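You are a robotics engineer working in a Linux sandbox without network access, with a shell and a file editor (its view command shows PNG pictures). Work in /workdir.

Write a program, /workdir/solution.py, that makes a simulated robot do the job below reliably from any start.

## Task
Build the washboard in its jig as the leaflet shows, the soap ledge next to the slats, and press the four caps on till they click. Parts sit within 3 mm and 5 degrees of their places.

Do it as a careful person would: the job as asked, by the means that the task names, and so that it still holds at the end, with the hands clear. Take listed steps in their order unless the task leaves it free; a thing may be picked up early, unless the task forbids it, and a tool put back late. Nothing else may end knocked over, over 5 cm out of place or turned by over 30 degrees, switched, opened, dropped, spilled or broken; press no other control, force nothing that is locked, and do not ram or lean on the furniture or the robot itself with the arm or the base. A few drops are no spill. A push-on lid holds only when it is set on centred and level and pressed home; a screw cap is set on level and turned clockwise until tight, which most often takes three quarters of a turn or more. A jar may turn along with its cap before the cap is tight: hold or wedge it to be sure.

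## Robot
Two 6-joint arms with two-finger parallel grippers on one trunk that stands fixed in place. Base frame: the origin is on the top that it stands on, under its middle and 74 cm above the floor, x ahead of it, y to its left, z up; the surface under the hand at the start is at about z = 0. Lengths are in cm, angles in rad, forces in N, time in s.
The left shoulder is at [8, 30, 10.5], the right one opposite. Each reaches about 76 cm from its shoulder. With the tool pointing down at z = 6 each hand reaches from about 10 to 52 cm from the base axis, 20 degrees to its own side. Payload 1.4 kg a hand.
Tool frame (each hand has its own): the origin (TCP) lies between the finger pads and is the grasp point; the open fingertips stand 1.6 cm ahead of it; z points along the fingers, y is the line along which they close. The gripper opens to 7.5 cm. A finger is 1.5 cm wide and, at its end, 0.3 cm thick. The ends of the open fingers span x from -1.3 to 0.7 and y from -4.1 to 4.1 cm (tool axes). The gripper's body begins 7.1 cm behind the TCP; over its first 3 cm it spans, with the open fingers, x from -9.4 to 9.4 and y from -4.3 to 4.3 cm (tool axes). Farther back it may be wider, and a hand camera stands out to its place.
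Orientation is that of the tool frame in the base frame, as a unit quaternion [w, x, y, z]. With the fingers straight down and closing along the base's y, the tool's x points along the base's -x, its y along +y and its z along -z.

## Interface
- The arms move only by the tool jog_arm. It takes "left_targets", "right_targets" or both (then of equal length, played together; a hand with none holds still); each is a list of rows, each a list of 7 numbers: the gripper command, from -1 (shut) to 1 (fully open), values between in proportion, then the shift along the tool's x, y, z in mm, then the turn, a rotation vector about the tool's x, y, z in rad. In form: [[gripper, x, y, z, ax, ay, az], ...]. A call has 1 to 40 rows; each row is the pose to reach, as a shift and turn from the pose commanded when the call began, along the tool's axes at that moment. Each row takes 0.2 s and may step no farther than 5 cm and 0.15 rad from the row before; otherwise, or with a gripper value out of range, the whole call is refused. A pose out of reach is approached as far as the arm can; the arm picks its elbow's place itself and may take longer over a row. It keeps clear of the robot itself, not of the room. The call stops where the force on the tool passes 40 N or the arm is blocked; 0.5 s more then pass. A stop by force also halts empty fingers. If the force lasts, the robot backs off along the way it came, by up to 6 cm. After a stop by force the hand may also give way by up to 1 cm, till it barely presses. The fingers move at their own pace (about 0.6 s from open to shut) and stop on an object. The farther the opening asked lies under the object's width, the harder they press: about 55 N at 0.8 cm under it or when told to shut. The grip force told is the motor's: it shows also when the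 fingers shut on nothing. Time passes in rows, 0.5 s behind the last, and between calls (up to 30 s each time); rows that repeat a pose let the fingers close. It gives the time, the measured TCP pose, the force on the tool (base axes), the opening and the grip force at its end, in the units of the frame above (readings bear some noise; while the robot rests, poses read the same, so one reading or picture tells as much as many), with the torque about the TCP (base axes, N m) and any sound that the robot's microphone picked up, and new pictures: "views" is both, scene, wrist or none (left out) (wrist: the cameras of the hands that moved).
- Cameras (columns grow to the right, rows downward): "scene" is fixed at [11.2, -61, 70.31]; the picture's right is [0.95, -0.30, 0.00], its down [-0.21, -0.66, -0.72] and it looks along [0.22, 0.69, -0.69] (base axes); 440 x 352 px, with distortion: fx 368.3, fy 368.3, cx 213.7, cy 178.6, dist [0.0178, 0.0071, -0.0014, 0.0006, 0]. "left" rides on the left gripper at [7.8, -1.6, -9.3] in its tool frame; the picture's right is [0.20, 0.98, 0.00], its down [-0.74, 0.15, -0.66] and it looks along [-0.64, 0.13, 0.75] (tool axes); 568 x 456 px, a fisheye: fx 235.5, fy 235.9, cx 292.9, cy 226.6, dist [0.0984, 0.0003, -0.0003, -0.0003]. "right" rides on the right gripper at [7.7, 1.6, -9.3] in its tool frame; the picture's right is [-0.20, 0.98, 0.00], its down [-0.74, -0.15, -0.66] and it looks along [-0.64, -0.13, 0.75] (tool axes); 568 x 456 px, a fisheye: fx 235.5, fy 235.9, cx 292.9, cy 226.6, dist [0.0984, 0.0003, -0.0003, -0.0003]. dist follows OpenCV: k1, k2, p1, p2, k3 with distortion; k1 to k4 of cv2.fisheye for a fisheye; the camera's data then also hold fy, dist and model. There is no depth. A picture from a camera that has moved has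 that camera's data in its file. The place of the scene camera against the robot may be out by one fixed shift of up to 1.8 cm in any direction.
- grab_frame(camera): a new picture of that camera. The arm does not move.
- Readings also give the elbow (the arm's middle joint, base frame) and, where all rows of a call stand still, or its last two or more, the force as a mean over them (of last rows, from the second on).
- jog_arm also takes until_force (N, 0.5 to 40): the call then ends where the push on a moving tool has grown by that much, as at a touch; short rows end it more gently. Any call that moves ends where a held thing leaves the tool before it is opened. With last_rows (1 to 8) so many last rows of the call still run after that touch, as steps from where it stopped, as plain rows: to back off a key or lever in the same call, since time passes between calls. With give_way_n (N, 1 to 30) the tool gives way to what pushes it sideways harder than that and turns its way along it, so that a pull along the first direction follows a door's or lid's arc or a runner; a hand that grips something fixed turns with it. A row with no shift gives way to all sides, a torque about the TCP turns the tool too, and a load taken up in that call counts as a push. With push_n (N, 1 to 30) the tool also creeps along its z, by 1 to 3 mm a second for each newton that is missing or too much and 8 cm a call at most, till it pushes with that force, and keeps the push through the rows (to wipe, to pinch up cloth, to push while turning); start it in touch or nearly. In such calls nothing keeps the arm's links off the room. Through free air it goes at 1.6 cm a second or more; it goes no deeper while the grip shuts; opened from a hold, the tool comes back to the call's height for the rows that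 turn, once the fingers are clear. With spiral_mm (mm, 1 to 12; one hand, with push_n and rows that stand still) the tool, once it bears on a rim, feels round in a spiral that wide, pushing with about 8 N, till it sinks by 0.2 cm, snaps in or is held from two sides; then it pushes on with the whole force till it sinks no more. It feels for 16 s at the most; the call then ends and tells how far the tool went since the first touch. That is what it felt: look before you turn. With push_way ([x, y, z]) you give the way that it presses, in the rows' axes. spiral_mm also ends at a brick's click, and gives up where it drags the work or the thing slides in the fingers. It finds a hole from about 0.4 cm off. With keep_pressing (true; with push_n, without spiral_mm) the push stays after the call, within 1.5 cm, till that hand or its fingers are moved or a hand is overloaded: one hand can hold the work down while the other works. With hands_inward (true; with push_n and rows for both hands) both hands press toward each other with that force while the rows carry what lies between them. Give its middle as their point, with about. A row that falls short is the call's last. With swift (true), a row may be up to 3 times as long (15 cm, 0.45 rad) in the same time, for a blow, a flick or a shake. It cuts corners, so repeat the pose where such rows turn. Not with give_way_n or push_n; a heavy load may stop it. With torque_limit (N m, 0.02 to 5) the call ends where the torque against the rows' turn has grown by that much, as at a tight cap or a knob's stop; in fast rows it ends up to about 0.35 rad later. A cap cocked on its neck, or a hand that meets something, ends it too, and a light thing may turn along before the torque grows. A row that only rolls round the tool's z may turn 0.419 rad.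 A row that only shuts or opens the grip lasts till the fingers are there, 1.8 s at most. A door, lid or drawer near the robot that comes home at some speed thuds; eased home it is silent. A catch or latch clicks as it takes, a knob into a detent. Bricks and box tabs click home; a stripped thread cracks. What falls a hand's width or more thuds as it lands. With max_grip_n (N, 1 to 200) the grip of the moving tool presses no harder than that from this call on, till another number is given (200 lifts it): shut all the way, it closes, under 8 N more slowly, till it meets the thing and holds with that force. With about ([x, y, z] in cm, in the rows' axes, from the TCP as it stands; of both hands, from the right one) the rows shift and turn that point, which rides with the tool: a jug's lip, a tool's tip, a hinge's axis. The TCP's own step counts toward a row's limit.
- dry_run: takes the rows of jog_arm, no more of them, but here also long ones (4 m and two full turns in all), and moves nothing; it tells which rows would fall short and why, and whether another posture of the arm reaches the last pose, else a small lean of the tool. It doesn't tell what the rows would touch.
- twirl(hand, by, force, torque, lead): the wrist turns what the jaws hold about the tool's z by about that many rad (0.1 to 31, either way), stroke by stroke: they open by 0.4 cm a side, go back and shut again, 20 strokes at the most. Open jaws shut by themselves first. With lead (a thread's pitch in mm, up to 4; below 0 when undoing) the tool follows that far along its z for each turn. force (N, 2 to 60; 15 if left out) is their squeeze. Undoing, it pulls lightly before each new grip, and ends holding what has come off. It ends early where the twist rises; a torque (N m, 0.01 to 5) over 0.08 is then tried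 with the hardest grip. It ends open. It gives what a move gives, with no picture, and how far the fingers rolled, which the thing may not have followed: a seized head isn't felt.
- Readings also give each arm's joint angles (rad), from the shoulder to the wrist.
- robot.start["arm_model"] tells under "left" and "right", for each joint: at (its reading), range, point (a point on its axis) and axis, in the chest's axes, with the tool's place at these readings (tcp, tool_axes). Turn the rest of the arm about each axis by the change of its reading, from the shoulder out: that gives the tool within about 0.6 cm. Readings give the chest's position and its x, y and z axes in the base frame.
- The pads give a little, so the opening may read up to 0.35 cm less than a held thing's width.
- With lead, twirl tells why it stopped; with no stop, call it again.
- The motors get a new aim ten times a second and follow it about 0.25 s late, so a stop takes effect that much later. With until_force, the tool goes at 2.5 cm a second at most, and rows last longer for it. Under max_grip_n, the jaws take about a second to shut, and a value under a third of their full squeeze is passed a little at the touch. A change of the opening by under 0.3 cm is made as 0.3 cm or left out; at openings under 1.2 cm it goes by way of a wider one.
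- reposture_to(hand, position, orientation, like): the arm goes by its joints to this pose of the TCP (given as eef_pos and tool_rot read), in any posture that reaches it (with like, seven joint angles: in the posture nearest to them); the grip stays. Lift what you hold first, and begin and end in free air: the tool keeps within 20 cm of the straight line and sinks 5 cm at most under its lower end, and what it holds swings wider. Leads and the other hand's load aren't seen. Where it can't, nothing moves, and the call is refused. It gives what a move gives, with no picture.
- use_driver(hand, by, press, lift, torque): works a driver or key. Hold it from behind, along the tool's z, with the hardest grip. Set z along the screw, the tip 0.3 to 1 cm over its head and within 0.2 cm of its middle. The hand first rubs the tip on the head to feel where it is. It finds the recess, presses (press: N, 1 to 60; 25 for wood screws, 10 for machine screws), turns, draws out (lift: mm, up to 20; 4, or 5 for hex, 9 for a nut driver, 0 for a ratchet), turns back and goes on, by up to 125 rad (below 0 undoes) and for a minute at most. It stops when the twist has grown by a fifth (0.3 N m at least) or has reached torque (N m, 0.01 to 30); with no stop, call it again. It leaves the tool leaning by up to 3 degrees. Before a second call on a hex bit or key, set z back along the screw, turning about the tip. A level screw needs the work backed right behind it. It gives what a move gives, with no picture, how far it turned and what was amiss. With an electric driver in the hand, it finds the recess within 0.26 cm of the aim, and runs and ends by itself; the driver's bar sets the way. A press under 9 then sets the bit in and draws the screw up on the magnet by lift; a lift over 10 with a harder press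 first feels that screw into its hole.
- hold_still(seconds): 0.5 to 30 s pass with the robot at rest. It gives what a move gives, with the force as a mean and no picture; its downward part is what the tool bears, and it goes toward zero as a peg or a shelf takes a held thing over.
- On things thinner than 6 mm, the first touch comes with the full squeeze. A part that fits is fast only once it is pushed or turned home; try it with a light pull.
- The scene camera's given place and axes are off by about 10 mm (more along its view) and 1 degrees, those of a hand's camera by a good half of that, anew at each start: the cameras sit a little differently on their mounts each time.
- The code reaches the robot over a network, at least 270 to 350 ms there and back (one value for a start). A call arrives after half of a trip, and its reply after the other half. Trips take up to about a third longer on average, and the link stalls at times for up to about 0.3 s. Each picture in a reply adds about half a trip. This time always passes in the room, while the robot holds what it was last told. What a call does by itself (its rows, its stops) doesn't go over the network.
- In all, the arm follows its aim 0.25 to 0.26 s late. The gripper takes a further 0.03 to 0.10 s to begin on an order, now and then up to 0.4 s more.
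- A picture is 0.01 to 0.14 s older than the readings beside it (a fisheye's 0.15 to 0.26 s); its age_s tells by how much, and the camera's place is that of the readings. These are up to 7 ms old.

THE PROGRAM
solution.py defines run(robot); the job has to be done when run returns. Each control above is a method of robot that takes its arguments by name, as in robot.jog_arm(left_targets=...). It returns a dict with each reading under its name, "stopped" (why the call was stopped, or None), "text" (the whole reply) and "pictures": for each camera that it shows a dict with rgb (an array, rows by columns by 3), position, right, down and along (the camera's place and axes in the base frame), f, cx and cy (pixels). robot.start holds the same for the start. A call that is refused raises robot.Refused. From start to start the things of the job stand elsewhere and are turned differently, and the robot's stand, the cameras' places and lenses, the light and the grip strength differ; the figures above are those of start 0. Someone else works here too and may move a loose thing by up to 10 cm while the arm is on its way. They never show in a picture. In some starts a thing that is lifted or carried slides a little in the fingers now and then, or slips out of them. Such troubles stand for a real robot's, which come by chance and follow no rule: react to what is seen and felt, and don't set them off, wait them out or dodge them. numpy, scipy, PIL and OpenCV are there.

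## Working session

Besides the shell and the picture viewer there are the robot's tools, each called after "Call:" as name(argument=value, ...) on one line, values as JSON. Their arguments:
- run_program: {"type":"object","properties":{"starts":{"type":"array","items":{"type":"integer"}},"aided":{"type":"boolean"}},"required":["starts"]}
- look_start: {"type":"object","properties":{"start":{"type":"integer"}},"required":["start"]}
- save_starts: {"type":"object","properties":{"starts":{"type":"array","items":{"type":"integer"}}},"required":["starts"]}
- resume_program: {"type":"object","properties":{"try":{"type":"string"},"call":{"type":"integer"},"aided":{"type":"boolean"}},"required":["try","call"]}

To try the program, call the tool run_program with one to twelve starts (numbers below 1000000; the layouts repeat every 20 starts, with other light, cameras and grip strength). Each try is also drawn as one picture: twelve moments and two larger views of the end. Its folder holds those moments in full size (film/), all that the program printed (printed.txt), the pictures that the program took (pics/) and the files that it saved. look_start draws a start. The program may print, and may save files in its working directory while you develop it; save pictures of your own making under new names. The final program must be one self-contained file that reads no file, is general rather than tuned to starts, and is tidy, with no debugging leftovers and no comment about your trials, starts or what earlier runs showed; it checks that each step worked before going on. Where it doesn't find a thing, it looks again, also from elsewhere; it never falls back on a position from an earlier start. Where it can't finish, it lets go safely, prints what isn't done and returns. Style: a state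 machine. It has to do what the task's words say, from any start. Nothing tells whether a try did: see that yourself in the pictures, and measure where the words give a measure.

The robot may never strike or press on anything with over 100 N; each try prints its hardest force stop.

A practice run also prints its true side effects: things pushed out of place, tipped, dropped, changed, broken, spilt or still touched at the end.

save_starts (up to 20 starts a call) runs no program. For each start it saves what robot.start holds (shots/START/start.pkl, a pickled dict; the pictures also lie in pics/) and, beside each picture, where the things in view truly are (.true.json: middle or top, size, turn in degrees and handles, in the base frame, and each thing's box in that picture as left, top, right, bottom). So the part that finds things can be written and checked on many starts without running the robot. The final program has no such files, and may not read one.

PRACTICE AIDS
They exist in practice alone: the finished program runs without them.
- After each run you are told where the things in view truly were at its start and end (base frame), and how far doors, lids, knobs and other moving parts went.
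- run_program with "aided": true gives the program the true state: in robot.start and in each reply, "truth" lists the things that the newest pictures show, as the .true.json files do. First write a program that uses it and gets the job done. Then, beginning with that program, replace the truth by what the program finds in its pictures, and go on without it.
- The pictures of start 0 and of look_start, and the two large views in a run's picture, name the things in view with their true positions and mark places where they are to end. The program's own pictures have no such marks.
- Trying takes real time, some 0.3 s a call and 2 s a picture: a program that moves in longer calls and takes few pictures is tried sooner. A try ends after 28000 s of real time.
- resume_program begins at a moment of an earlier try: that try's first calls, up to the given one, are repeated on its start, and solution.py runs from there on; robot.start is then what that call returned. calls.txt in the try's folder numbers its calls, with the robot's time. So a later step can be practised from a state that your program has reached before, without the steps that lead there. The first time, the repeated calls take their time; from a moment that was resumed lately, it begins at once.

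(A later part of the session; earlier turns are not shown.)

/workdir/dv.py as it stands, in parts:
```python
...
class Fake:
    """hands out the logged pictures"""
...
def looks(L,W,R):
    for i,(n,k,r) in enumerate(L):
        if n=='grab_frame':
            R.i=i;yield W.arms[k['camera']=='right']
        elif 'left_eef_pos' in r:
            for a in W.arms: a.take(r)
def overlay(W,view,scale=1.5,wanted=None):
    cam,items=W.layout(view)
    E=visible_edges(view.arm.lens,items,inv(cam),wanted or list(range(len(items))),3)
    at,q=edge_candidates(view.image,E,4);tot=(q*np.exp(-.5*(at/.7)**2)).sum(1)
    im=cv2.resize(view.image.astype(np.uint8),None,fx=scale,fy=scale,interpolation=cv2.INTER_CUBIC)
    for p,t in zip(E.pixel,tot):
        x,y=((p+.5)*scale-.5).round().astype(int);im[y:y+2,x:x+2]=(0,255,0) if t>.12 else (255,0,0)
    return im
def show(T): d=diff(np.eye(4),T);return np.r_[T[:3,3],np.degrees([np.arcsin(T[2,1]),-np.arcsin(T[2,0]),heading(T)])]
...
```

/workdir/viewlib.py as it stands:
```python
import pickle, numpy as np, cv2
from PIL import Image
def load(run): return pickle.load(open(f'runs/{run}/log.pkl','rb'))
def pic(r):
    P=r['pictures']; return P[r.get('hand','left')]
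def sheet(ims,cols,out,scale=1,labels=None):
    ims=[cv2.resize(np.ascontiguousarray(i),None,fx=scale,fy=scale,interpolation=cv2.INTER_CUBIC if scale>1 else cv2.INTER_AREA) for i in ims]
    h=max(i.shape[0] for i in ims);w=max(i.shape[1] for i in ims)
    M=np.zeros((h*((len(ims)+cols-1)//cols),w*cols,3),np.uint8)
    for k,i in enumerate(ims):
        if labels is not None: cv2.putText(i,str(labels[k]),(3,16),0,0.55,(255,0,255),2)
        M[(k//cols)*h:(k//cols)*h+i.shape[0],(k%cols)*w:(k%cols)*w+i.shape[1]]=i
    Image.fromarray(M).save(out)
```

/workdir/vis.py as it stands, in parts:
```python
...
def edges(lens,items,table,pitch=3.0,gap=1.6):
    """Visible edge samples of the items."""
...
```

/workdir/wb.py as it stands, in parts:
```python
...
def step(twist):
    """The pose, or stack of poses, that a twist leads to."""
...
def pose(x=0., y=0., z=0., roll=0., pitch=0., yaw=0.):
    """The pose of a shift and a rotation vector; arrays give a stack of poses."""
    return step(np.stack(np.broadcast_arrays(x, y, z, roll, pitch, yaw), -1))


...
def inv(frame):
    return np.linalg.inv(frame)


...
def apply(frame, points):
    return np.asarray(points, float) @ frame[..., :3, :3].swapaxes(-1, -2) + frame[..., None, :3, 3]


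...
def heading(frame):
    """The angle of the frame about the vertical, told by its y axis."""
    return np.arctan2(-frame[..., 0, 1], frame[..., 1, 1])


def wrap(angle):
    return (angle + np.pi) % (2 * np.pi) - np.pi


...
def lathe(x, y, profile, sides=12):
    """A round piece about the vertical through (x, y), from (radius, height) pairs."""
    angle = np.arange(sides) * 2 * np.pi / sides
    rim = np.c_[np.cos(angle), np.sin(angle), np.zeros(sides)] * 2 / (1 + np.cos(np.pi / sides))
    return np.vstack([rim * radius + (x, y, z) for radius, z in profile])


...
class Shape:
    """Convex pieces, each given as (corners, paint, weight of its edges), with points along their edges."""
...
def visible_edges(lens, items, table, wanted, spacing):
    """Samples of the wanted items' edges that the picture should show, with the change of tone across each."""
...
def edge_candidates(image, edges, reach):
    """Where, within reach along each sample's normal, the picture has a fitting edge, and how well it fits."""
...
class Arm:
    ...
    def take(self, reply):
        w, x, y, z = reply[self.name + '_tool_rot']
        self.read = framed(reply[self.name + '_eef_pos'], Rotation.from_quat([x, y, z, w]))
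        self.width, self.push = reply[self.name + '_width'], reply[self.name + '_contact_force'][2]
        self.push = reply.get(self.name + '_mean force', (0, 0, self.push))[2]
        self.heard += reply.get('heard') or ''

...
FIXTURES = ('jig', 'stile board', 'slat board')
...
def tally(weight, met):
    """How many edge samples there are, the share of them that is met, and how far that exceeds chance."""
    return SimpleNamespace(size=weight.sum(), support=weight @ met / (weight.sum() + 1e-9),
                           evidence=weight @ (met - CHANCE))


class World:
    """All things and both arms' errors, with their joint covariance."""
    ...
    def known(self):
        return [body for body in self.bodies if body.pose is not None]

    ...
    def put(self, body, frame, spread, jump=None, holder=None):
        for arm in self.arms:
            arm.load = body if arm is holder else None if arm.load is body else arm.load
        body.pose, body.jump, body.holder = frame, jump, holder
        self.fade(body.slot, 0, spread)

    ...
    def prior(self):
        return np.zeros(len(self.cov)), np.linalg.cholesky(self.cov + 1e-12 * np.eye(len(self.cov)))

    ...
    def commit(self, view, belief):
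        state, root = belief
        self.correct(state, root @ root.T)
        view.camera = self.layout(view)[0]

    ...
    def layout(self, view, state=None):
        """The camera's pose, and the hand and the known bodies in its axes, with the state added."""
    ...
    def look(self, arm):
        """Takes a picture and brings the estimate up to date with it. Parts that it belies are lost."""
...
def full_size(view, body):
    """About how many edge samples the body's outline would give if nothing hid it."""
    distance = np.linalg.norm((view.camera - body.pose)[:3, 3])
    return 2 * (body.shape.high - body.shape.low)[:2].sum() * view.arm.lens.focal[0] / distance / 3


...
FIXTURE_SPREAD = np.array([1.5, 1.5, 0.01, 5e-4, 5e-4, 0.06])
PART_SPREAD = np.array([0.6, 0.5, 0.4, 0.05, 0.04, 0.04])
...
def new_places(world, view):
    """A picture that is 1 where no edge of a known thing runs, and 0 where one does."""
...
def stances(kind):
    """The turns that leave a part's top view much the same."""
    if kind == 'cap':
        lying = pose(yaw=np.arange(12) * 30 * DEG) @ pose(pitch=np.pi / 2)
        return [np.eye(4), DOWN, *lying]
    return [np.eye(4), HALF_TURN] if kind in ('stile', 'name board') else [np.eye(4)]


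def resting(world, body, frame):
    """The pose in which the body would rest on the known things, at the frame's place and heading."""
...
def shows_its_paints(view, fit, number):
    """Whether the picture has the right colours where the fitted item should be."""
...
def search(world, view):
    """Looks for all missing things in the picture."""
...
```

```bash
cd /workdir && cat > t8.py <<'EOF'
"""criteria of every candidate in locate, marked true/false; the world is kept right by accepting only true ones"""
from dv import *
import wb,glob,t7
rows=[]
def sides(fit,number):
    shape, frame = fit.items[number]
    local, strong = apply(inv(frame), fit.edges.point), fit.edges.weight > 0.6
    S=[sign * local[:, axis] > shape.high[axis] - 0.25 for axis in (0, 1) for sign in (-1, 1)]
    return ' '.join('%3d:%3d/%.2f'%(s.sum(),(s&strong).sum(),fit.met[s&strong].mean() if (s&strong).any() else -1) for s in S)
def loc(world,view,body,guesses):
    fixture = body.kind in FIXTURES
    if body.kind=='cap': return False
    spread = FIXTURE_SPREAD if fixture else PART_SPREAD
    before, cov, results = body.pose, world.cov.copy(), []
    body.pose = None
    fresh = new_places(world, view)
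    for (x, y, yaw), stance in itertools.product(guesses, stances(body.kind)):
        guess = resting(world, body, pose(x, y, yaw=yaw) @ stance)
        world.put(body, guess, spread, body.jump)
        fit, number = world.fit(view, world.prior(), [body]), 3 + world.known().index(body)
        if fit.match.size<5: continue
        match = tally(fit.edges.weight * fresh[tuple(fit.edges.pixel.round().astype(int).T[::-1])], fit.met)
        found = guess @ step(fit.belief[0][body.slot])
        good=any(k==body.kind and np.abs(T-found)[:3,3].max()<(2 if fixture else 1.3) and abs(wrap((heading(T)-heading(found))*(2 if k in('slat','strip') else 1)))<.15 for k,T in TR)
        if good or match.support>.47:
            print('TRUE ' if good else 'false',RUN[4:],KK,'%-11s'%body.kind,'n%3d vis %.2f sup %.2f'%(match.size,match.size/full_size(view,body),match.support),sides(fit,number),shows_its_paints(view,fit,number),show(found)[[0,1,2,5]].round(1))
        if good and match.support>.5 and match.size/full_size(view,body)>.6: results.append((match, fit.belief, guess))
    body.pose, world.cov = before, cov
    if results:
        body.match, belief, body.pose = max(results, key=lambda result: result[0].evidence)
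        world.commit(view, belief)
    return bool(results)
wb.locate=loc
for RUN in sys.argv[1:]:
    RUN=glob.glob('runs/'+RUN+'*')[0][5:]
    L=load(RUN);R=Fake(L);W=World(R);TR=t7.layout(int(RUN.split('start')[1])%20)
    for KK,a in zip(range(6),looks(L,W,R)):
        view=W.look(a);search(W,view)
EOF
python t8.py 008_start0 008_start2 008_start4 | sort -k4,5 -s | cut -c1-170 | awk '!s[$1 $2 $3 $4 $NF $(NF-1) $(NF-2)]++' | head -120
```

```text
TRUE  start4 0 jig         n402 vis 1.57 sup 0.70  20: 20/0.77  31: 31/0.64   0:  0/-1.00 167:167/0.67 True [ 34.  -11.5   0.    1.4]
TRUE  start4 0 jig         n409 vis 1.64 sup 0.69  21: 21/0.73  32: 32/0.62   0:  0/-1.00 166:166/0.67 True [ 34.3 -11.7   0.    2.1]
TRUE  start2 0 jig         n422 vis 1.53 sup 0.74  52: 52/0.66  30: 30/0.43  33: 33/0.84  83: 83/0.86 True [37.7 -7.2  0.  -2.7]
TRUE  start2 0 jig         n427 vis 1.54 sup 0.74  52: 52/0.67  30: 30/0.47  33: 33/0.84  84: 84/0.85 True [37.6 -7.3  0.  -4.6]
TRUE  start2 0 jig         n432 vis 1.59 sup 0.74  52: 52/0.66  31: 31/0.45  33: 33/0.84  84: 84/0.86 True [37.9 -7.2  0.  -3. ]
TRUE  start0 0 jig         n490 vis 1.81 sup 0.71  61: 61/0.59  33: 33/0.52  88: 88/0.87  46: 46/0.86 True [38.7  3.   0.   3.3]
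TRUE  start0 0 jig         n496 vis 1.82 sup 0.72  62: 62/0.59  32: 32/0.53  88: 88/0.87  47: 47/0.85 True [38.5  2.7  0.   0.8]
false start0 0 name board  n 85 vis 0.85 sup 0.48   0:  0/-1.00  33: 31/0.80  24:  3/0.58  84: 83/0.55 False [ 44.5 -15.7   1.8  90.7]
false start0 3 name board  n 95 vis 0.81 sup 0.53  13: 13/0.83  13: 13/0.55   4:  3/0.29   7:  7/0.19 False [ 31.9 -20.3   1.7 -90.7]
TRUE  start0 4 name board  n 96 vis 0.86 sup 0.84  16:  1/0.00  16: 16/0.85  70: 67/0.80  18:  8/0.67 True [ 49.8 -20.6   1.6 -90.7]
false start0 4 name board  n209 vis 1.88 sup 0.49  17: 16/0.80  17:  1/0.02  51:  6/0.67 140:138/0.55 True [ 49.8 -20.6   1.6  89.3]
false start0 4 name board  n 90 vis 0.82 sup 0.51   2:  0/-1.00  15: 14/0.09  71: 61/0.62   8:  0/-1.00 True [ 49.8 -18.1   1.5 -89.1]
TRUE  start0 4 name board  n 95 vis 0.87 sup 0.83  11:  2/0.01  16: 15/0.87  66: 65/0.76  16:  6/0.70 True [ 49.7 -20.7   1.5 -91.5]
false start0 4 name board  n211 vis 1.92 sup 0.48  16: 16/0.80  17:  2/0.41  49:  6/0.62 140:138/0.54 True [ 49.7 -20.7   1.5  88.6]
TRUE  start2 4 name board  n101 vis 0.97 sup 0.85  17: 15/0.87  13: 12/0.88  60: 59/0.81  17:  8/0.68 True [ 50.4 -30.8   1.6 -90.7]
false start2 4 name board  n196 vis 1.89 sup 0.62  14: 11/0.80  17: 14/0.88  46:  0/-1.00 122:122/0.64 True [ 50.8 -30.9   1.7  89.5]
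false start2 4 name board  n212 vis 1.90 sup 0.59  15: 15/0.58  16: 16/0.62  42: 12/0.15 126:125/0.63 False [ 46.1 -30.8   1.7  89.1]
TRUE  start2 4 name board  n 94 vis 0.93 sup 0.83  15: 15/0.87  13: 12/0.87  55: 54/0.79  14:  6/0.75 True [ 50.4 -31.1   1.4 -91.8]
false start2 4 name board  n193 vis 1.90 sup 0.61  14: 11/0.80  15: 13/0.82  44:  0/-1.00 118:118/0.63 True [ 50.8 -31.2   1.4  88.4]
TRUE  start0 0 slat        n 45 vis 0.54 sup 0.78  17: 16/0.83   0:  0/-1.00  38: 36/0.72  16: 16/0.85 True [ 43.9 -19.9   1.6 -89.5]
false start0 0 slat        n 57 vis 0.67 sup 0.59   0:  0/-1.00  18:  8/0.57  12:  9/0.50  50: 46/0.58 True [ 43.6 -18.1   1.4  89.2]
TRUE  start0 3 slat        n 87 vis 0.85 sup 0.79  10: 10/0.87   8:  8/0.87  45: 45/0.74  44: 44/0.83 True [ 30.3 -20.2   1.9 -90.5]
TRUE  start0 3 slat        n 85 vis 0.82 sup 0.81  10: 10/0.87   7:  7/0.88  40: 40/0.86  44: 44/0.73 True [ 26.  -20.2   1.8 -90.7]
false start0 3 slat        n 79 vis 0.79 sup 0.69   2:  0/-1.00   4:  4/0.14  43: 42/0.64  41: 40/0.80 True [ 30.3 -21.7   1.7 -90.7]
TRUE  start0 3 slat        n 89 vis 0.86 sup 0.79  10: 10/0.87   9:  9/0.87  44: 44/0.74  45: 45/0.83 True [ 30.3 -20.2   1.9 -90.4]
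false start0 3 slat        n 78 vis 0.79 sup 0.69   2:  0/-1.00   4:  4/0.14  43: 42/0.64  39: 38/0.80 True [ 30.3 -21.7   1.7 -90.6]
false start0 3 slat        n 76 vis 0.72 sup 0.68   2:  0/-1.00   8:  8/0.36  45: 40/0.68  46: 41/0.78 True [ 30.3 -18.2   1.8 -90.2]
TRUE  start0 3 slat        n 55 vis 0.55 sup 0.68  10: 10/0.87   2:  2/0.81  32: 32/0.74  24: 24/0.71 True [ 34.8 -20.3   1.6 -90.6]
false start0 3 slat        n 46 vis 0.47 sup 0.62   3:  0/-1.00   0:  0/-1.00  30: 30/0.72  20: 18/0.66 True [ 34.8 -21.9   1.3 -90.9]
false start0 3 slat        n 46 vis 0.49 sup 0.62   0:  0/-1.00   0:  0/-1.00  30: 30/0.72  17: 17/0.65 True [ 34.8 -23.6   1.4 -91.5]
TRUE  start0 4 slat        n 93 vis 0.84 sup 0.85   7:  3/0.83  10: 10/0.86  45: 45/0.84  54: 53/0.86 True [ 39.1 -20.4   1.5 -90.9]
TRUE  start0 4 slat        n 92 vis 0.82 sup 0.85   9:  1/0.86   3:  3/0.84  46: 45/0.87  53: 52/0.87 True [ 34.6 -20.3   1.6 -90.8]
false start0 4 slat        n 97 vis 0.88 sup 0.79   9:  0/-1.00   4:  4/0.24  51: 45/0.85  54: 46/0.85 True [ 34.6 -18.1   1.6 -90.6]
false start0 4 slat        n 87 vis 0.79 sup 0.83  10:  2/0.88   0:  0/-1.00  41: 40/0.87  48: 48/0.82 True [ 34.6 -22.1   1.6 -90.9]
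TRUE  start2 4 slat        n 89 vis 0.85 sup 0.85   9:  9/0.88   6:  6/0.89  45: 45/0.83  42: 42/0.87 True [ 30.9 -30.5   1.6 -90.8]
TRUE  start2 4 slat        n 78 vis 0.76 sup 0.80  10: 10/0.88   0:  0/-1.00  38: 38/0.85  38: 38/0.75 True [ 26.4 -30.4   1.3 -90.5]
false start2 4 slat        n 81 vis 0.78 sup 0.70   9:  0/-1.00   1:  1/0.69  41: 35/0.83  43: 36/0.70 True [ 26.4 -28.    1.1 -91.2]
false start2 4 slat        n 66 vis 0.66 sup 0.78   6:  0/-1.00   0:  0/-1.00  34: 33/0.86  35: 35/0.71 True [ 26.3 -32.1   1.1 -89.8]
TRUE  start2 4 slat        n 58 vis 0.57 sup 0.76  10: 10/0.87   0:  0/-1.00  15: 15/0.47  36: 36/0.87 True [ 39.9 -30.6   1.3 -90.4]
false start2 4 slat        n 63 vis 0.61 sup 0.62  10:  0/-1.00   0:  0/-1.00  25: 18/0.43  43: 35/0.85 True [ 39.9 -28.    1.1 -89.4]
TRUE  start2 5 slat        n 89 vis 0.87 sup 0.62   9:  0/-1.00   8:  8/0.19  39: 33/0.42  50: 44/0.85 True [ 39.9 -28.8   1.  -89.7]
TRUE  start2 5 slat        n 58 vis 0.54 sup 0.85   9:  0/-1.00   9:  9/0.88   3:  0/-1.00  51: 49/0.86 True [ 35.3 -30.5   1.6 -90.9]
TRUE  start2 5 slat        n 49 vis 0.47 sup 0.79  11:  0/-1.00   1:  1/0.83   3:  0/-1.00  50: 43/0.87 True [ 35.3 -28.8   1.3 -90.3]
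false start2 5 slat        n 57 vis 0.53 sup 0.66   9:  9/0.44   9:  9/0.01   2:  2/0.24  51: 51/0.76 True [ 35.3 -32.5   1.3 -91.3]
TRUE  start2 5 slat        n102 vis 0.97 sup 0.68   8:  0/-1.00  10: 10/0.87  44: 43/0.45  51: 46/0.86 True [ 39.8 -30.6   1.3 -90.3]
false start2 4 slat        n126 vis 1.31 sup 0.54  10: 10/0.20   3:  3/0.13  73: 73/0.44  45: 45/0.79 True [ 44.1 -32.6   1.4 -92. ]
TRUE  start2 4 slat        n143 vis 1.45 sup 0.60  11: 11/0.75   6:  6/0.88  85: 84/0.45  46: 46/0.87 True [ 44.1 -30.7   1.6 -90.9]
TRUE  start2 4 slat        n143 vis 1.45 sup 0.60  11: 11/0.75   6:  6/0.88  85: 84/0.45  46: 46/0.87 True [ 44.1 -30.7   1.6 -90.8]
false start2 4 slat        n149 vis 1.49 sup 0.52   9:  1/0.03  10: 10/0.27  93: 93/0.43  48: 41/0.83 True [ 44.2 -28.3   1.3 -89.6]
TRUE  start0 4 slat        n152 vis 1.44 sup 0.67   7:  1/0.08   9:  9/0.84 101:100/0.55  52: 51/0.87 True [ 43.5 -20.5   1.5 -90.7]
false start0 4 slat        n152 vis 1.45 sup 0.56  10:  2/0.08  10: 10/0.22 102:101/0.44  53: 46/0.85 True [ 43.5 -18.2   1.5 -90. ]
false start0 4 slat        n155 vis 1.48 sup 0.54  11:  2/0.16   9:  9/0.31 103:102/0.44  52: 45/0.85 True [ 43.5 -18.1   1.4 -90. ]
TRUE  start0 0 slat board  n416 vis 1.89 sup 0.53   7:  7/0.83  13:  9/0.42   0:  0/-1.00 165:165/0.66 False [ 39.1 -23.3  -0.    0.7]
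TRUE  start0 0 slat board  n418 vis 1.92 sup 0.53   7:  7/0.84  13: 11/0.49   0:  0/-1.00 164:164/0.66 False [ 39.9 -23.1  -0.    2. ]
TRUE  start0 0 slat board  n417 vis 1.87 sup 0.53   7:  7/0.83  13:  9/0.42   0:  0/-1.00 165:165/0.66 False [ 38.5 -23.4  -0.   -0.1]
TRUE  start2 3 slat board  n227 vis 1.06 sup 0.45   9:  9/0.84   0:  0/-1.00   0:  0/-1.00  94: 94/0.48 False [ 38.7 -33.7  -0.   -1.4]
TRUE  start2 4 slat board  n407 vis 1.55 sup 0.55  41: 41/0.84  58: 52/0.65  17: 17/0.82  80: 80/0.88 False [ 39.  -33.7   0.   -1. ]
TRUE  start2 4 slat board  n403 vis 1.57 sup 0.56  41: 41/0.84  60: 52/0.65  17: 17/0.83  80: 80/0.88 False [ 39.2 -33.6   0.   -0.8]
TRUE  start2 0 stile       n148 vis 1.03 sup 0.70   9:  9/0.87   0:  0/-1.00  43: 43/0.83  96: 95/0.62 True [ 28.4  23.4   1.8 175.1]
TRUE  start2 0 stile       n150 vis 1.04 sup 0.71   8:  8/0.86   0:  0/-1.00  41: 41/0.84 101: 96/0.62 True [ 28.3  23.5   1.8 175.1]
false start0 1 stile       n152 vis 1.04 sup 0.60   0:  0/-1.00   0:  0/-1.00  52: 43/0.60 102:101/0.61 True [  33.8   32.8    1.7 -178.4]
false start2 0 stile       n155 vis 1.07 sup 0.55   0:  0/-1.00   8:  8/0.84  99: 97/0.54  44: 44/0.70 True [28.7 23.5  1.6 -3.6]
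false start2 0 stile       n156 vis 1.08 sup 0.54   0:  0/-1.00   7:  7/0.82 100: 97/0.53  45: 45/0.70 True [28.6 23.6  1.6 -3.7]
TRUE  start4 0 stile       n156 vis 0.97 sup 0.72   4:  4/0.80   0:  0/-1.00  68: 67/0.72  62: 62/0.75 True [32.9 14.2  1.5  4.9]
false start0 1 stile       n158 vis 1.12 sup 0.52   0:  0/-1.00   0:  0/-1.00 101: 99/0.55  45: 38/0.54 True [25.1 32.6  1.5  0.1]
false start0 1 stile       n161 vis 1.11 sup 0.59   0:  0/-1.00   0:  0/-1.00 100: 95/0.59  51: 42/0.59 True [28.1 32.6  1.6 -0.2]
false start4 0 stile       n162 vis 1.03 sup 0.64   0:  0/-1.00   0:  0/-1.00  54: 53/0.76  81: 80/0.58 True [  35.6   14.5    1.4 -175.6]
TRUE  start0 1 stile       n166 vis 1.14 sup 0.68   0:  0/-1.00   0:  0/-1.00 101: 97/0.68  54: 47/0.63 True [34.1 32.8  1.6  1.6]
false start4 0 stile       n166 vis 1.04 sup 0.67   0:  0/-1.00   8:  2/0.73  65: 63/0.69  70: 69/0.71 True [  32.6   14.2    1.5 -175.3]
false start4 0 stile       n169 vis 0.98 sup 0.58   9:  0/-1.00   6:  3/0.08  88:  8/0.41  89: 75/0.68 True [29.3  1.7  1.4  2.8]
false start4 0 stile       n169 vis 1.04 sup 0.62   8:  1/0.02   0:  0/-1.00  83: 82/0.61  68: 60/0.69 True [30.  14.   1.3  4.9]
false start4 0 stile       n171 vis 0.99 sup 0.55   7:  4/0.78   6:  0/-1.00  86: 71/0.66  92: 11/0.62 True [  29.     1.7    1.1 -177.1]
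false start0 1 stile       n173 vis 1.22 sup 0.52   9:  9/0.55   0:  0/-1.00  47: 39/0.54 103: 99/0.54 True [ 24.9  32.5   1.6 179.7]
false start0 1 stile       n173 vis 1.20 sup 0.54   0:  0/-1.00   0:  0/-1.00  50: 40/0.54 109:107/0.57 True [ 27.8  32.6   1.6 179.9]
false start2 0 stile       n177 vis 1.06 sup 0.63   5:  2/0.14   0:  0/-1.00 107:105/0.58  57: 57/0.68 True [34.5 13.1  1.5 -2.4]
false start2 0 stile       n179 vis 1.06 sup 0.59   0:  0/-1.00   6:  1/0.00  54: 54/0.62 106:105/0.52 True [ 34.2  13.    1.6 177.4]
false start4 0 stile       n180 vis 1.14 sup 0.61   0:  0/-1.00   0:  0/-1.00  82: 81/0.58  55: 55/0.75 True [35.9 14.5  1.4  4.5]
false start4 0 stile       n182 vis 1.06 sup 0.55   9:  0/-1.00   8:  5/0.27  89:  6/0.36  93: 75/0.74 True [26.5  1.7  1.6  2.6]
false start2 0 stile       n184 vis 1.11 sup 0.62   5:  2/0.57   0:  0/-1.00  56: 56/0.71 106:102/0.57 True [ 37.1  12.9   1.5 177.4]
false start4 0 stile       n187 vis 1.09 sup 0.68   9:  6/0.03   9:  0/-1.00  92: 69/0.75  90: 12/0.57 True [  26.1    1.6    1.4 -177.2]
TRUE  start2 0 stile       n191 vis 1.16 sup 0.70   4:  4/0.86   4:  2/0.69 110:104/0.65  54: 54/0.78 True [37.4 12.9  1.6 -2.5]
false start4 0 stile       n193 vis 1.20 sup 0.52   0:  0/-1.00   8:  2/0.19  68: 60/0.66  89: 85/0.52 True [  29.7   14.     1.6 -176.8]
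false start0 1 stile       n195 vis 1.14 sup 0.63   0:  0/-1.00   7:  7/0.56  97: 97/0.67  74: 68/0.65 True [35.7 21.3  1.5  1.3]
false start0 1 stile       n197 vis 1.16 sup 0.64   9:  9/0.39   0:  0/-1.00  78: 73/0.70 101: 98/0.64 True [  35.4   21.3    1.7 -178.9]
TRUE  start4 0 stile       n203 vis 1.20 sup 0.77   9:  0/-1.00  10:  7/0.86  88: 11/0.74  96: 69/0.84 True [23.6  1.5  1.7  2.9]
false start4 0 stile       n205 vis 1.22 sup 0.63   8:  5/0.09   5:  0/-1.00  94: 66/0.81  88:  8/0.48 True [  23.4    1.5    1.5 -177. ]
false start0 1 stile       n229 vis 1.38 sup 0.70  10:  2/0.25  11: 11/0.32  75: 66/0.79 104:102/0.71 True [  40.9   21.4    1.7 -178.3]
TRUE  start0 1 stile       n230 vis 1.36 sup 0.80  11: 11/0.83   9:  1/0.87 106:102/0.80  83: 80/0.84 True [38.6 21.3  1.6  1.4]
TRUE  start0 1 stile       n231 vis 1.39 sup 0.80  11: 11/0.83   9:  1/0.87 108:104/0.80  82: 79/0.85 True [39.  21.4  1.6  1.3]
false start0 1 stile       n233 vis 1.38 sup 0.63  12:  3/0.80  10:  1/0.22  79: 75/0.66 106:100/0.74 True [  38.3   21.3    1.6 -178.8]
false start0 0 stile board n264 vis 1.22 sup 0.52   4:  4/0.01  17: 17/0.34   0:  0/-1.00 169:169/0.61 False [ 34.3 -21.9   0.    0.2]
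false start0 0 stile board n251 vis 1.18 sup 0.59   8:  8/0.86  11: 11/0.41   0:  0/-1.00 166:166/0.69 False [ 39.1 -21.8   0.    0.6]
false start0 0 stile board n262 vis 1.22 sup 0.53   6:  6/0.07  15: 15/0.23   0:  0/-1.00 170:170/0.63 False [ 35.9 -21.9   0.    0.3]
TRUE  start0 1 stile board n289 vis 1.18 sup 0.66  47: 47/0.73  39: 39/0.78  81: 81/0.88   0:  0/-1.00 False [38.4 29.6  0.   1.8]
TRUE  start0 1 stile board n289 vis 1.13 sup 0.66  47: 47/0.75  39: 39/0.77  81: 81/0.88   0:  0/-1.00 False [38.5 29.2  0.   1.2]
TRUE  start2 0 stile board n153 vis 0.64 sup 0.64   5:  5/0.84   6:  6/0.85  58: 58/0.88   2:  2/0.80 False [37.8 20.7 -0.  -2.9]
TRUE  start4 0 stile board n308 vis 1.17 sup 0.58  47: 47/0.66  15: 15/0.86  80: 80/0.42  25: 25/0.87 False [33.  12.   0.   5.3]
TRUE  start4 0 stile board n308 vis 1.14 sup 0.58  47: 47/0.66  15: 15/0.86  80: 80/0.42  25: 25/0.87 False [33.1 11.6 -0.   4.4]
false start4 0 stile board n246 vis 0.90 sup 0.57  40: 40/0.65  23: 23/0.60   0:  0/-1.00  52: 52/0.75 False [33.7  3.4  0.   4.6]
TRUE  start0 1 strip       n 67 vis 0.54 sup 0.69   6:  6/0.81   0:  0/-1.00  68: 68/0.65   0:  0/-1.00 True [38.4 36.4  1.8 -0.5]
false start0 1 strip       n 70 vis 0.56 sup 0.60   6:  6/0.70   0:  0/-1.00  73: 73/0.63   0:  0/-1.00 True [36.6 36.6  1.7 -0.6]
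false start2 0 strip       n 42 vis 0.34 sup 0.60   0:  0/-1.00   0:  0/-1.00  52: 52/0.62   0:  0/-1.00 True [31.3 28.1  1.7 -6.7]
false start4 0 strip       n 96 vis 0.72 sup 0.51   0:  0/-1.00   0:  0/-1.00  87: 87/0.59  28: 28/0.19 True [36.8 19.5  1.5  2.1]
false start4 0 strip       n 90 vis 0.65 sup 0.55   0:  0/-1.00   1:  1/0.63  89: 89/0.60  27: 27/0.25 True [30.8 19.1  1.7  3. ]
false start4 0 strip       n 96 vis 0.72 sup 0.50   0:  0/-1.00   0:  0/-1.00  88: 88/0.59  27: 27/0.19 True [36.7 19.5  1.5  2.4]
false start4 0 strip       n 86 vis 0.63 sup 0.57   0:  0/-1.00   0:  0/-1.00  88: 88/0.62  27: 27/0.22 True [35.  19.3  1.6  3.4]
false start4 0 strip       n 85 vis 0.62 sup 0.55   0:  0/-1.00   0:  0/-1.00  87: 87/0.60  27: 27/0.26 True [30.5 19.1  1.6  3.5]
TRUE  start4 1 strip       n 91 vis 0.58 sup 0.85   8:  8/0.87  10: 10/0.84   5:  5/0.82  58: 58/0.87 True [33.  19.3  1.5  3.1]
TRUE  start4 1 strip       n 81 vis 0.51 sup 0.55   7:  7/0.75   9:  9/0.39   3:  3/0.39  57: 57/0.82 True [31.5 19.3  1.4  2.9]
false start4 1 strip       n 69 vis 0.44 sup 0.64   7:  7/0.42   7:  7/0.80   2:  2/0.61  56: 56/0.84 True [34.5 19.5  1.3  2.9]
TRUE  start4 0 strip       n118 vis 0.76 sup 0.83   9:  9/0.75   0:  0/-1.00  51: 51/0.83  56: 56/0.85 True [33.1  9.1  1.   4.7]
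false start2 0 strip       n124 vis 0.87 sup 0.69   0:  0/-1.00   0:  0/-1.00  98: 98/0.58  49: 49/0.83 True [34.6 18.2  1.7 -2.6]
false start2 0 strip       n125 vis 0.87 sup 0.69   0:  0/-1.00   0:  0/-1.00  97: 97/0.58  49: 49/0.83 True [32.8 18.3  1.5 -1.8]
TRUE  start2 0 strip       n136 vis 0.96 sup 0.71   6:  6/0.85   0:  0/-1.00  95: 95/0.59  49: 49/0.82 True [37.6 18.   1.7 -2.6]
false start0 1 strip       n143 vis 0.99 sup 0.63   9:  9/0.45   6:  6/0.73 103:103/0.66  45: 45/0.79 True [40.  26.6  1.3  1.8]
false start0 1 strip       n146 vis 0.99 sup 0.62   7:  7/0.75   9:  9/0.45 105:105/0.63  48: 48/0.77 True [36.9 26.5  1.6  1.3]
TRUE  start2 1 strip       n151 vis 1.04 sup 0.71   7:  7/0.83   8:  8/0.78 104:104/0.61  46: 46/0.74 True [38.  28.1  1.7 -0.9]
TRUE  start0 1 strip       n155 vis 1.06 sup 0.75   8:  8/0.78   8:  8/0.81 106:106/0.68  46: 46/0.82 True [38.5 26.5  1.6  1.3]
TRUE  start0 2 strip       n190 vis 1.23 sup 0.65   6:  6/0.67  10: 10/0.49 129:129/0.65  67: 67/0.85 True [37.  37.   1.5  0.9]
false start0 2 strip       n197 vis 1.30 sup 0.66  10: 10/0.47   7:  7/0.84 133:133/0.67  64: 64/0.85 True [40.1 37.1  1.2  1.4]
```

```bash
cd /workdir && python - <<'EOF'
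from viewlib import *
import json
ims=[]
L=load('010_start3')
def crop(im,x,y,r=32): 
    im=np.pad(im,((r,r),(r,r),(0,0)));return cv2.resize(im[int(y):int(y)+2*r,int(x):int(x)+2*r],None,fx=5,fy=5,interpolation=cv2.INTER_CUBIC)
im=L[256-96][2]['pictures']['right']['rgb'];ims+=[crop(im,414,97,40)[::1],crop(im,328,155),crop(im,288,206)]
im=L[250-96][2]['pictures']['right']['rgb'];ims+=[crop(im,300,170,50)]
for s in(1,21,17,37,19,39):
    T=json.load(open(f'shots/{s}/pics/000_right.true.json'))['things'];im=np.array(Image.open(f'shots/{s}/pics/000_right.png').convert('RGB'))
    for t in T:
        if t['name']=='stud cap' and t['tilt']>10: b=t['box'];ims.append(crop(im,(b[0]+b[2])/2,(b[1]+b[3])/2));print(s,t)
ims=[cv2.resize(i,(320,320)) for i in ims]
sheet(ims,5,'v/a.png')
EOF
```

```text
1 {'name': 'stud cap', 'centre': [44.3, -49.6, 0.9], 'size': [1.8, 1.8, 1.5], 'yaw': 143.0, 'tilt': 88, 'foot_top_z': [-0.4, 2.1], 'box': [330, 294, 344, 307]}
21 {'name': 'stud cap', 'centre': [44.3, -49.6, 0.9], 'size': [1.8, 1.8, 1.5], 'yaw': 143.0, 'tilt': 88, 'foot_top_z': [-0.4, 2.1], 'box': [327, 289, 341, 304]}
17 {'name': 'stud cap', 'centre': [43.4, -37.7, 0.8], 'size': [1.8, 1.8, 1.5], 'yaw': -93.0, 'tilt': 180, 'foot_top_z': [0.0, 1.5], 'box': [207, 193, 227, 214]}
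37 {'name': 'stud cap', 'centre': [43.4, -37.7, 0.8], 'size': [1.8, 1.8, 1.5], 'yaw': -93.0, 'tilt': 180, 'foot_top_z': [0.0, 1.5], 'box': [223, 194, 242, 214]}
19 {'name': 'stud cap', 'centre': [47.2, -40.8, 0.9], 'size': [1.8, 1.8, 1.5], 'yaw': -10.0, 'tilt': 86, 'foot_top_z': [-0.3, 2.1], 'box': [204, 222, 218, 239]}
39 {'name': 'stud cap', 'centre': [47.2, -40.8, 0.9], 'size': [1.8, 1.8, 1.5], 'yaw': -10.0, 'tilt': 86, 'foot_top_z': [-0.3, 2.1], 'box': [201, 220, 212, 237]}
```

View /workdir/v/a.png

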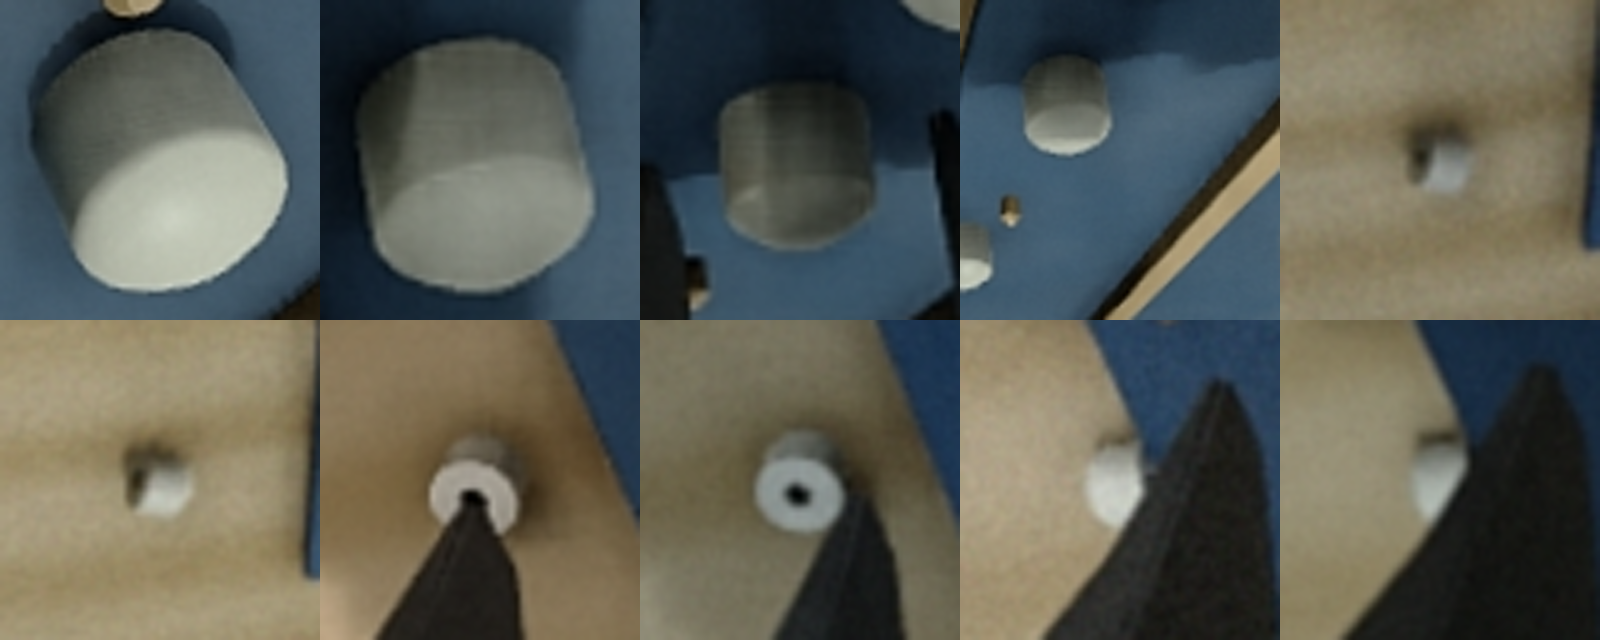

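```bash
cd /workdir && cat > t9.py <<'EOF'
from dv import *
import wb
L=load('010_start3')
def world():
    name,d=pickle.load(open('runs/010_start3/ck/247.pkl','rb'));W=d['world'];W.jig=W.bodies[0]
    for b in W.bodies: b.jump=None;b.built_in=True
    for a in W.arms: a.heard='';a.load=None
    return W
def test(R0,z0,rim,top):
    prof=[(R0,z0),(R0,rim)]+[(R0*r,top-(top-rim)*r*r) for r in(.7,.35)]
    sh=Shape([(lathe(0,0,prof,20),'white',1)])
    W=world();R=Fake(L);caps=[b for b in W.bodies if b.kind=='cap']
    for b in caps: b.shape=sh;T=b.pose.copy();T[2,3]=1.55;W.put(b,T,[.2,.2,.02,.001,.001,.001])
    a=W.arms[1];a.robot=R;ev=n=0
    for i in(250,252,254,256):
        R.i=i-96;a.take(L[i-97][2]);v=W.look(a)
        if i>250:
            cam,items=W.layout(v);E=visible_edges(a.lens,items,inv(cam),[3+W.known().index(b) for b in caps],2)
            at,q=edge_candidates(v.image,E,4);tot=(q*np.exp(-.5*(at/.6)**2)).sum(1);ev+=(tot/(tot+.3)*E.weight).sum();n+=E.weight.sum()
    return ev/n,W,v
p=np.array([.9,-.75,.45,.75]);best=test(*p)[0]
for st in(.08,.04):
  for _ in range(2):
    for k in range(4):
        for d in(-1,1):
            q=p.copy();q[k]+=d*st*(.4 if k==0 else 1);s=test(*q)[0]
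            if s>best: best,p=s,q;break
    print(p,best)
s,W,v=test(*p);sheet([overlay(W,v,4)[200:1000,900:2000]],1,'v/a.png')
EOF
time python t9.py
```

```text
[ 0.9  -0.75  0.45  0.75] 0.5742840985191122
[ 0.9  -0.75  0.45  0.75] 0.5742840985191122
[ 0.9  -0.75  0.45  0.75] 0.5742840985191122
[ 0.9  -0.75  0.45  0.75] 0.5742840985191122
real	0m36.528s
user	1m3.123s
sys	0m0.758s
```

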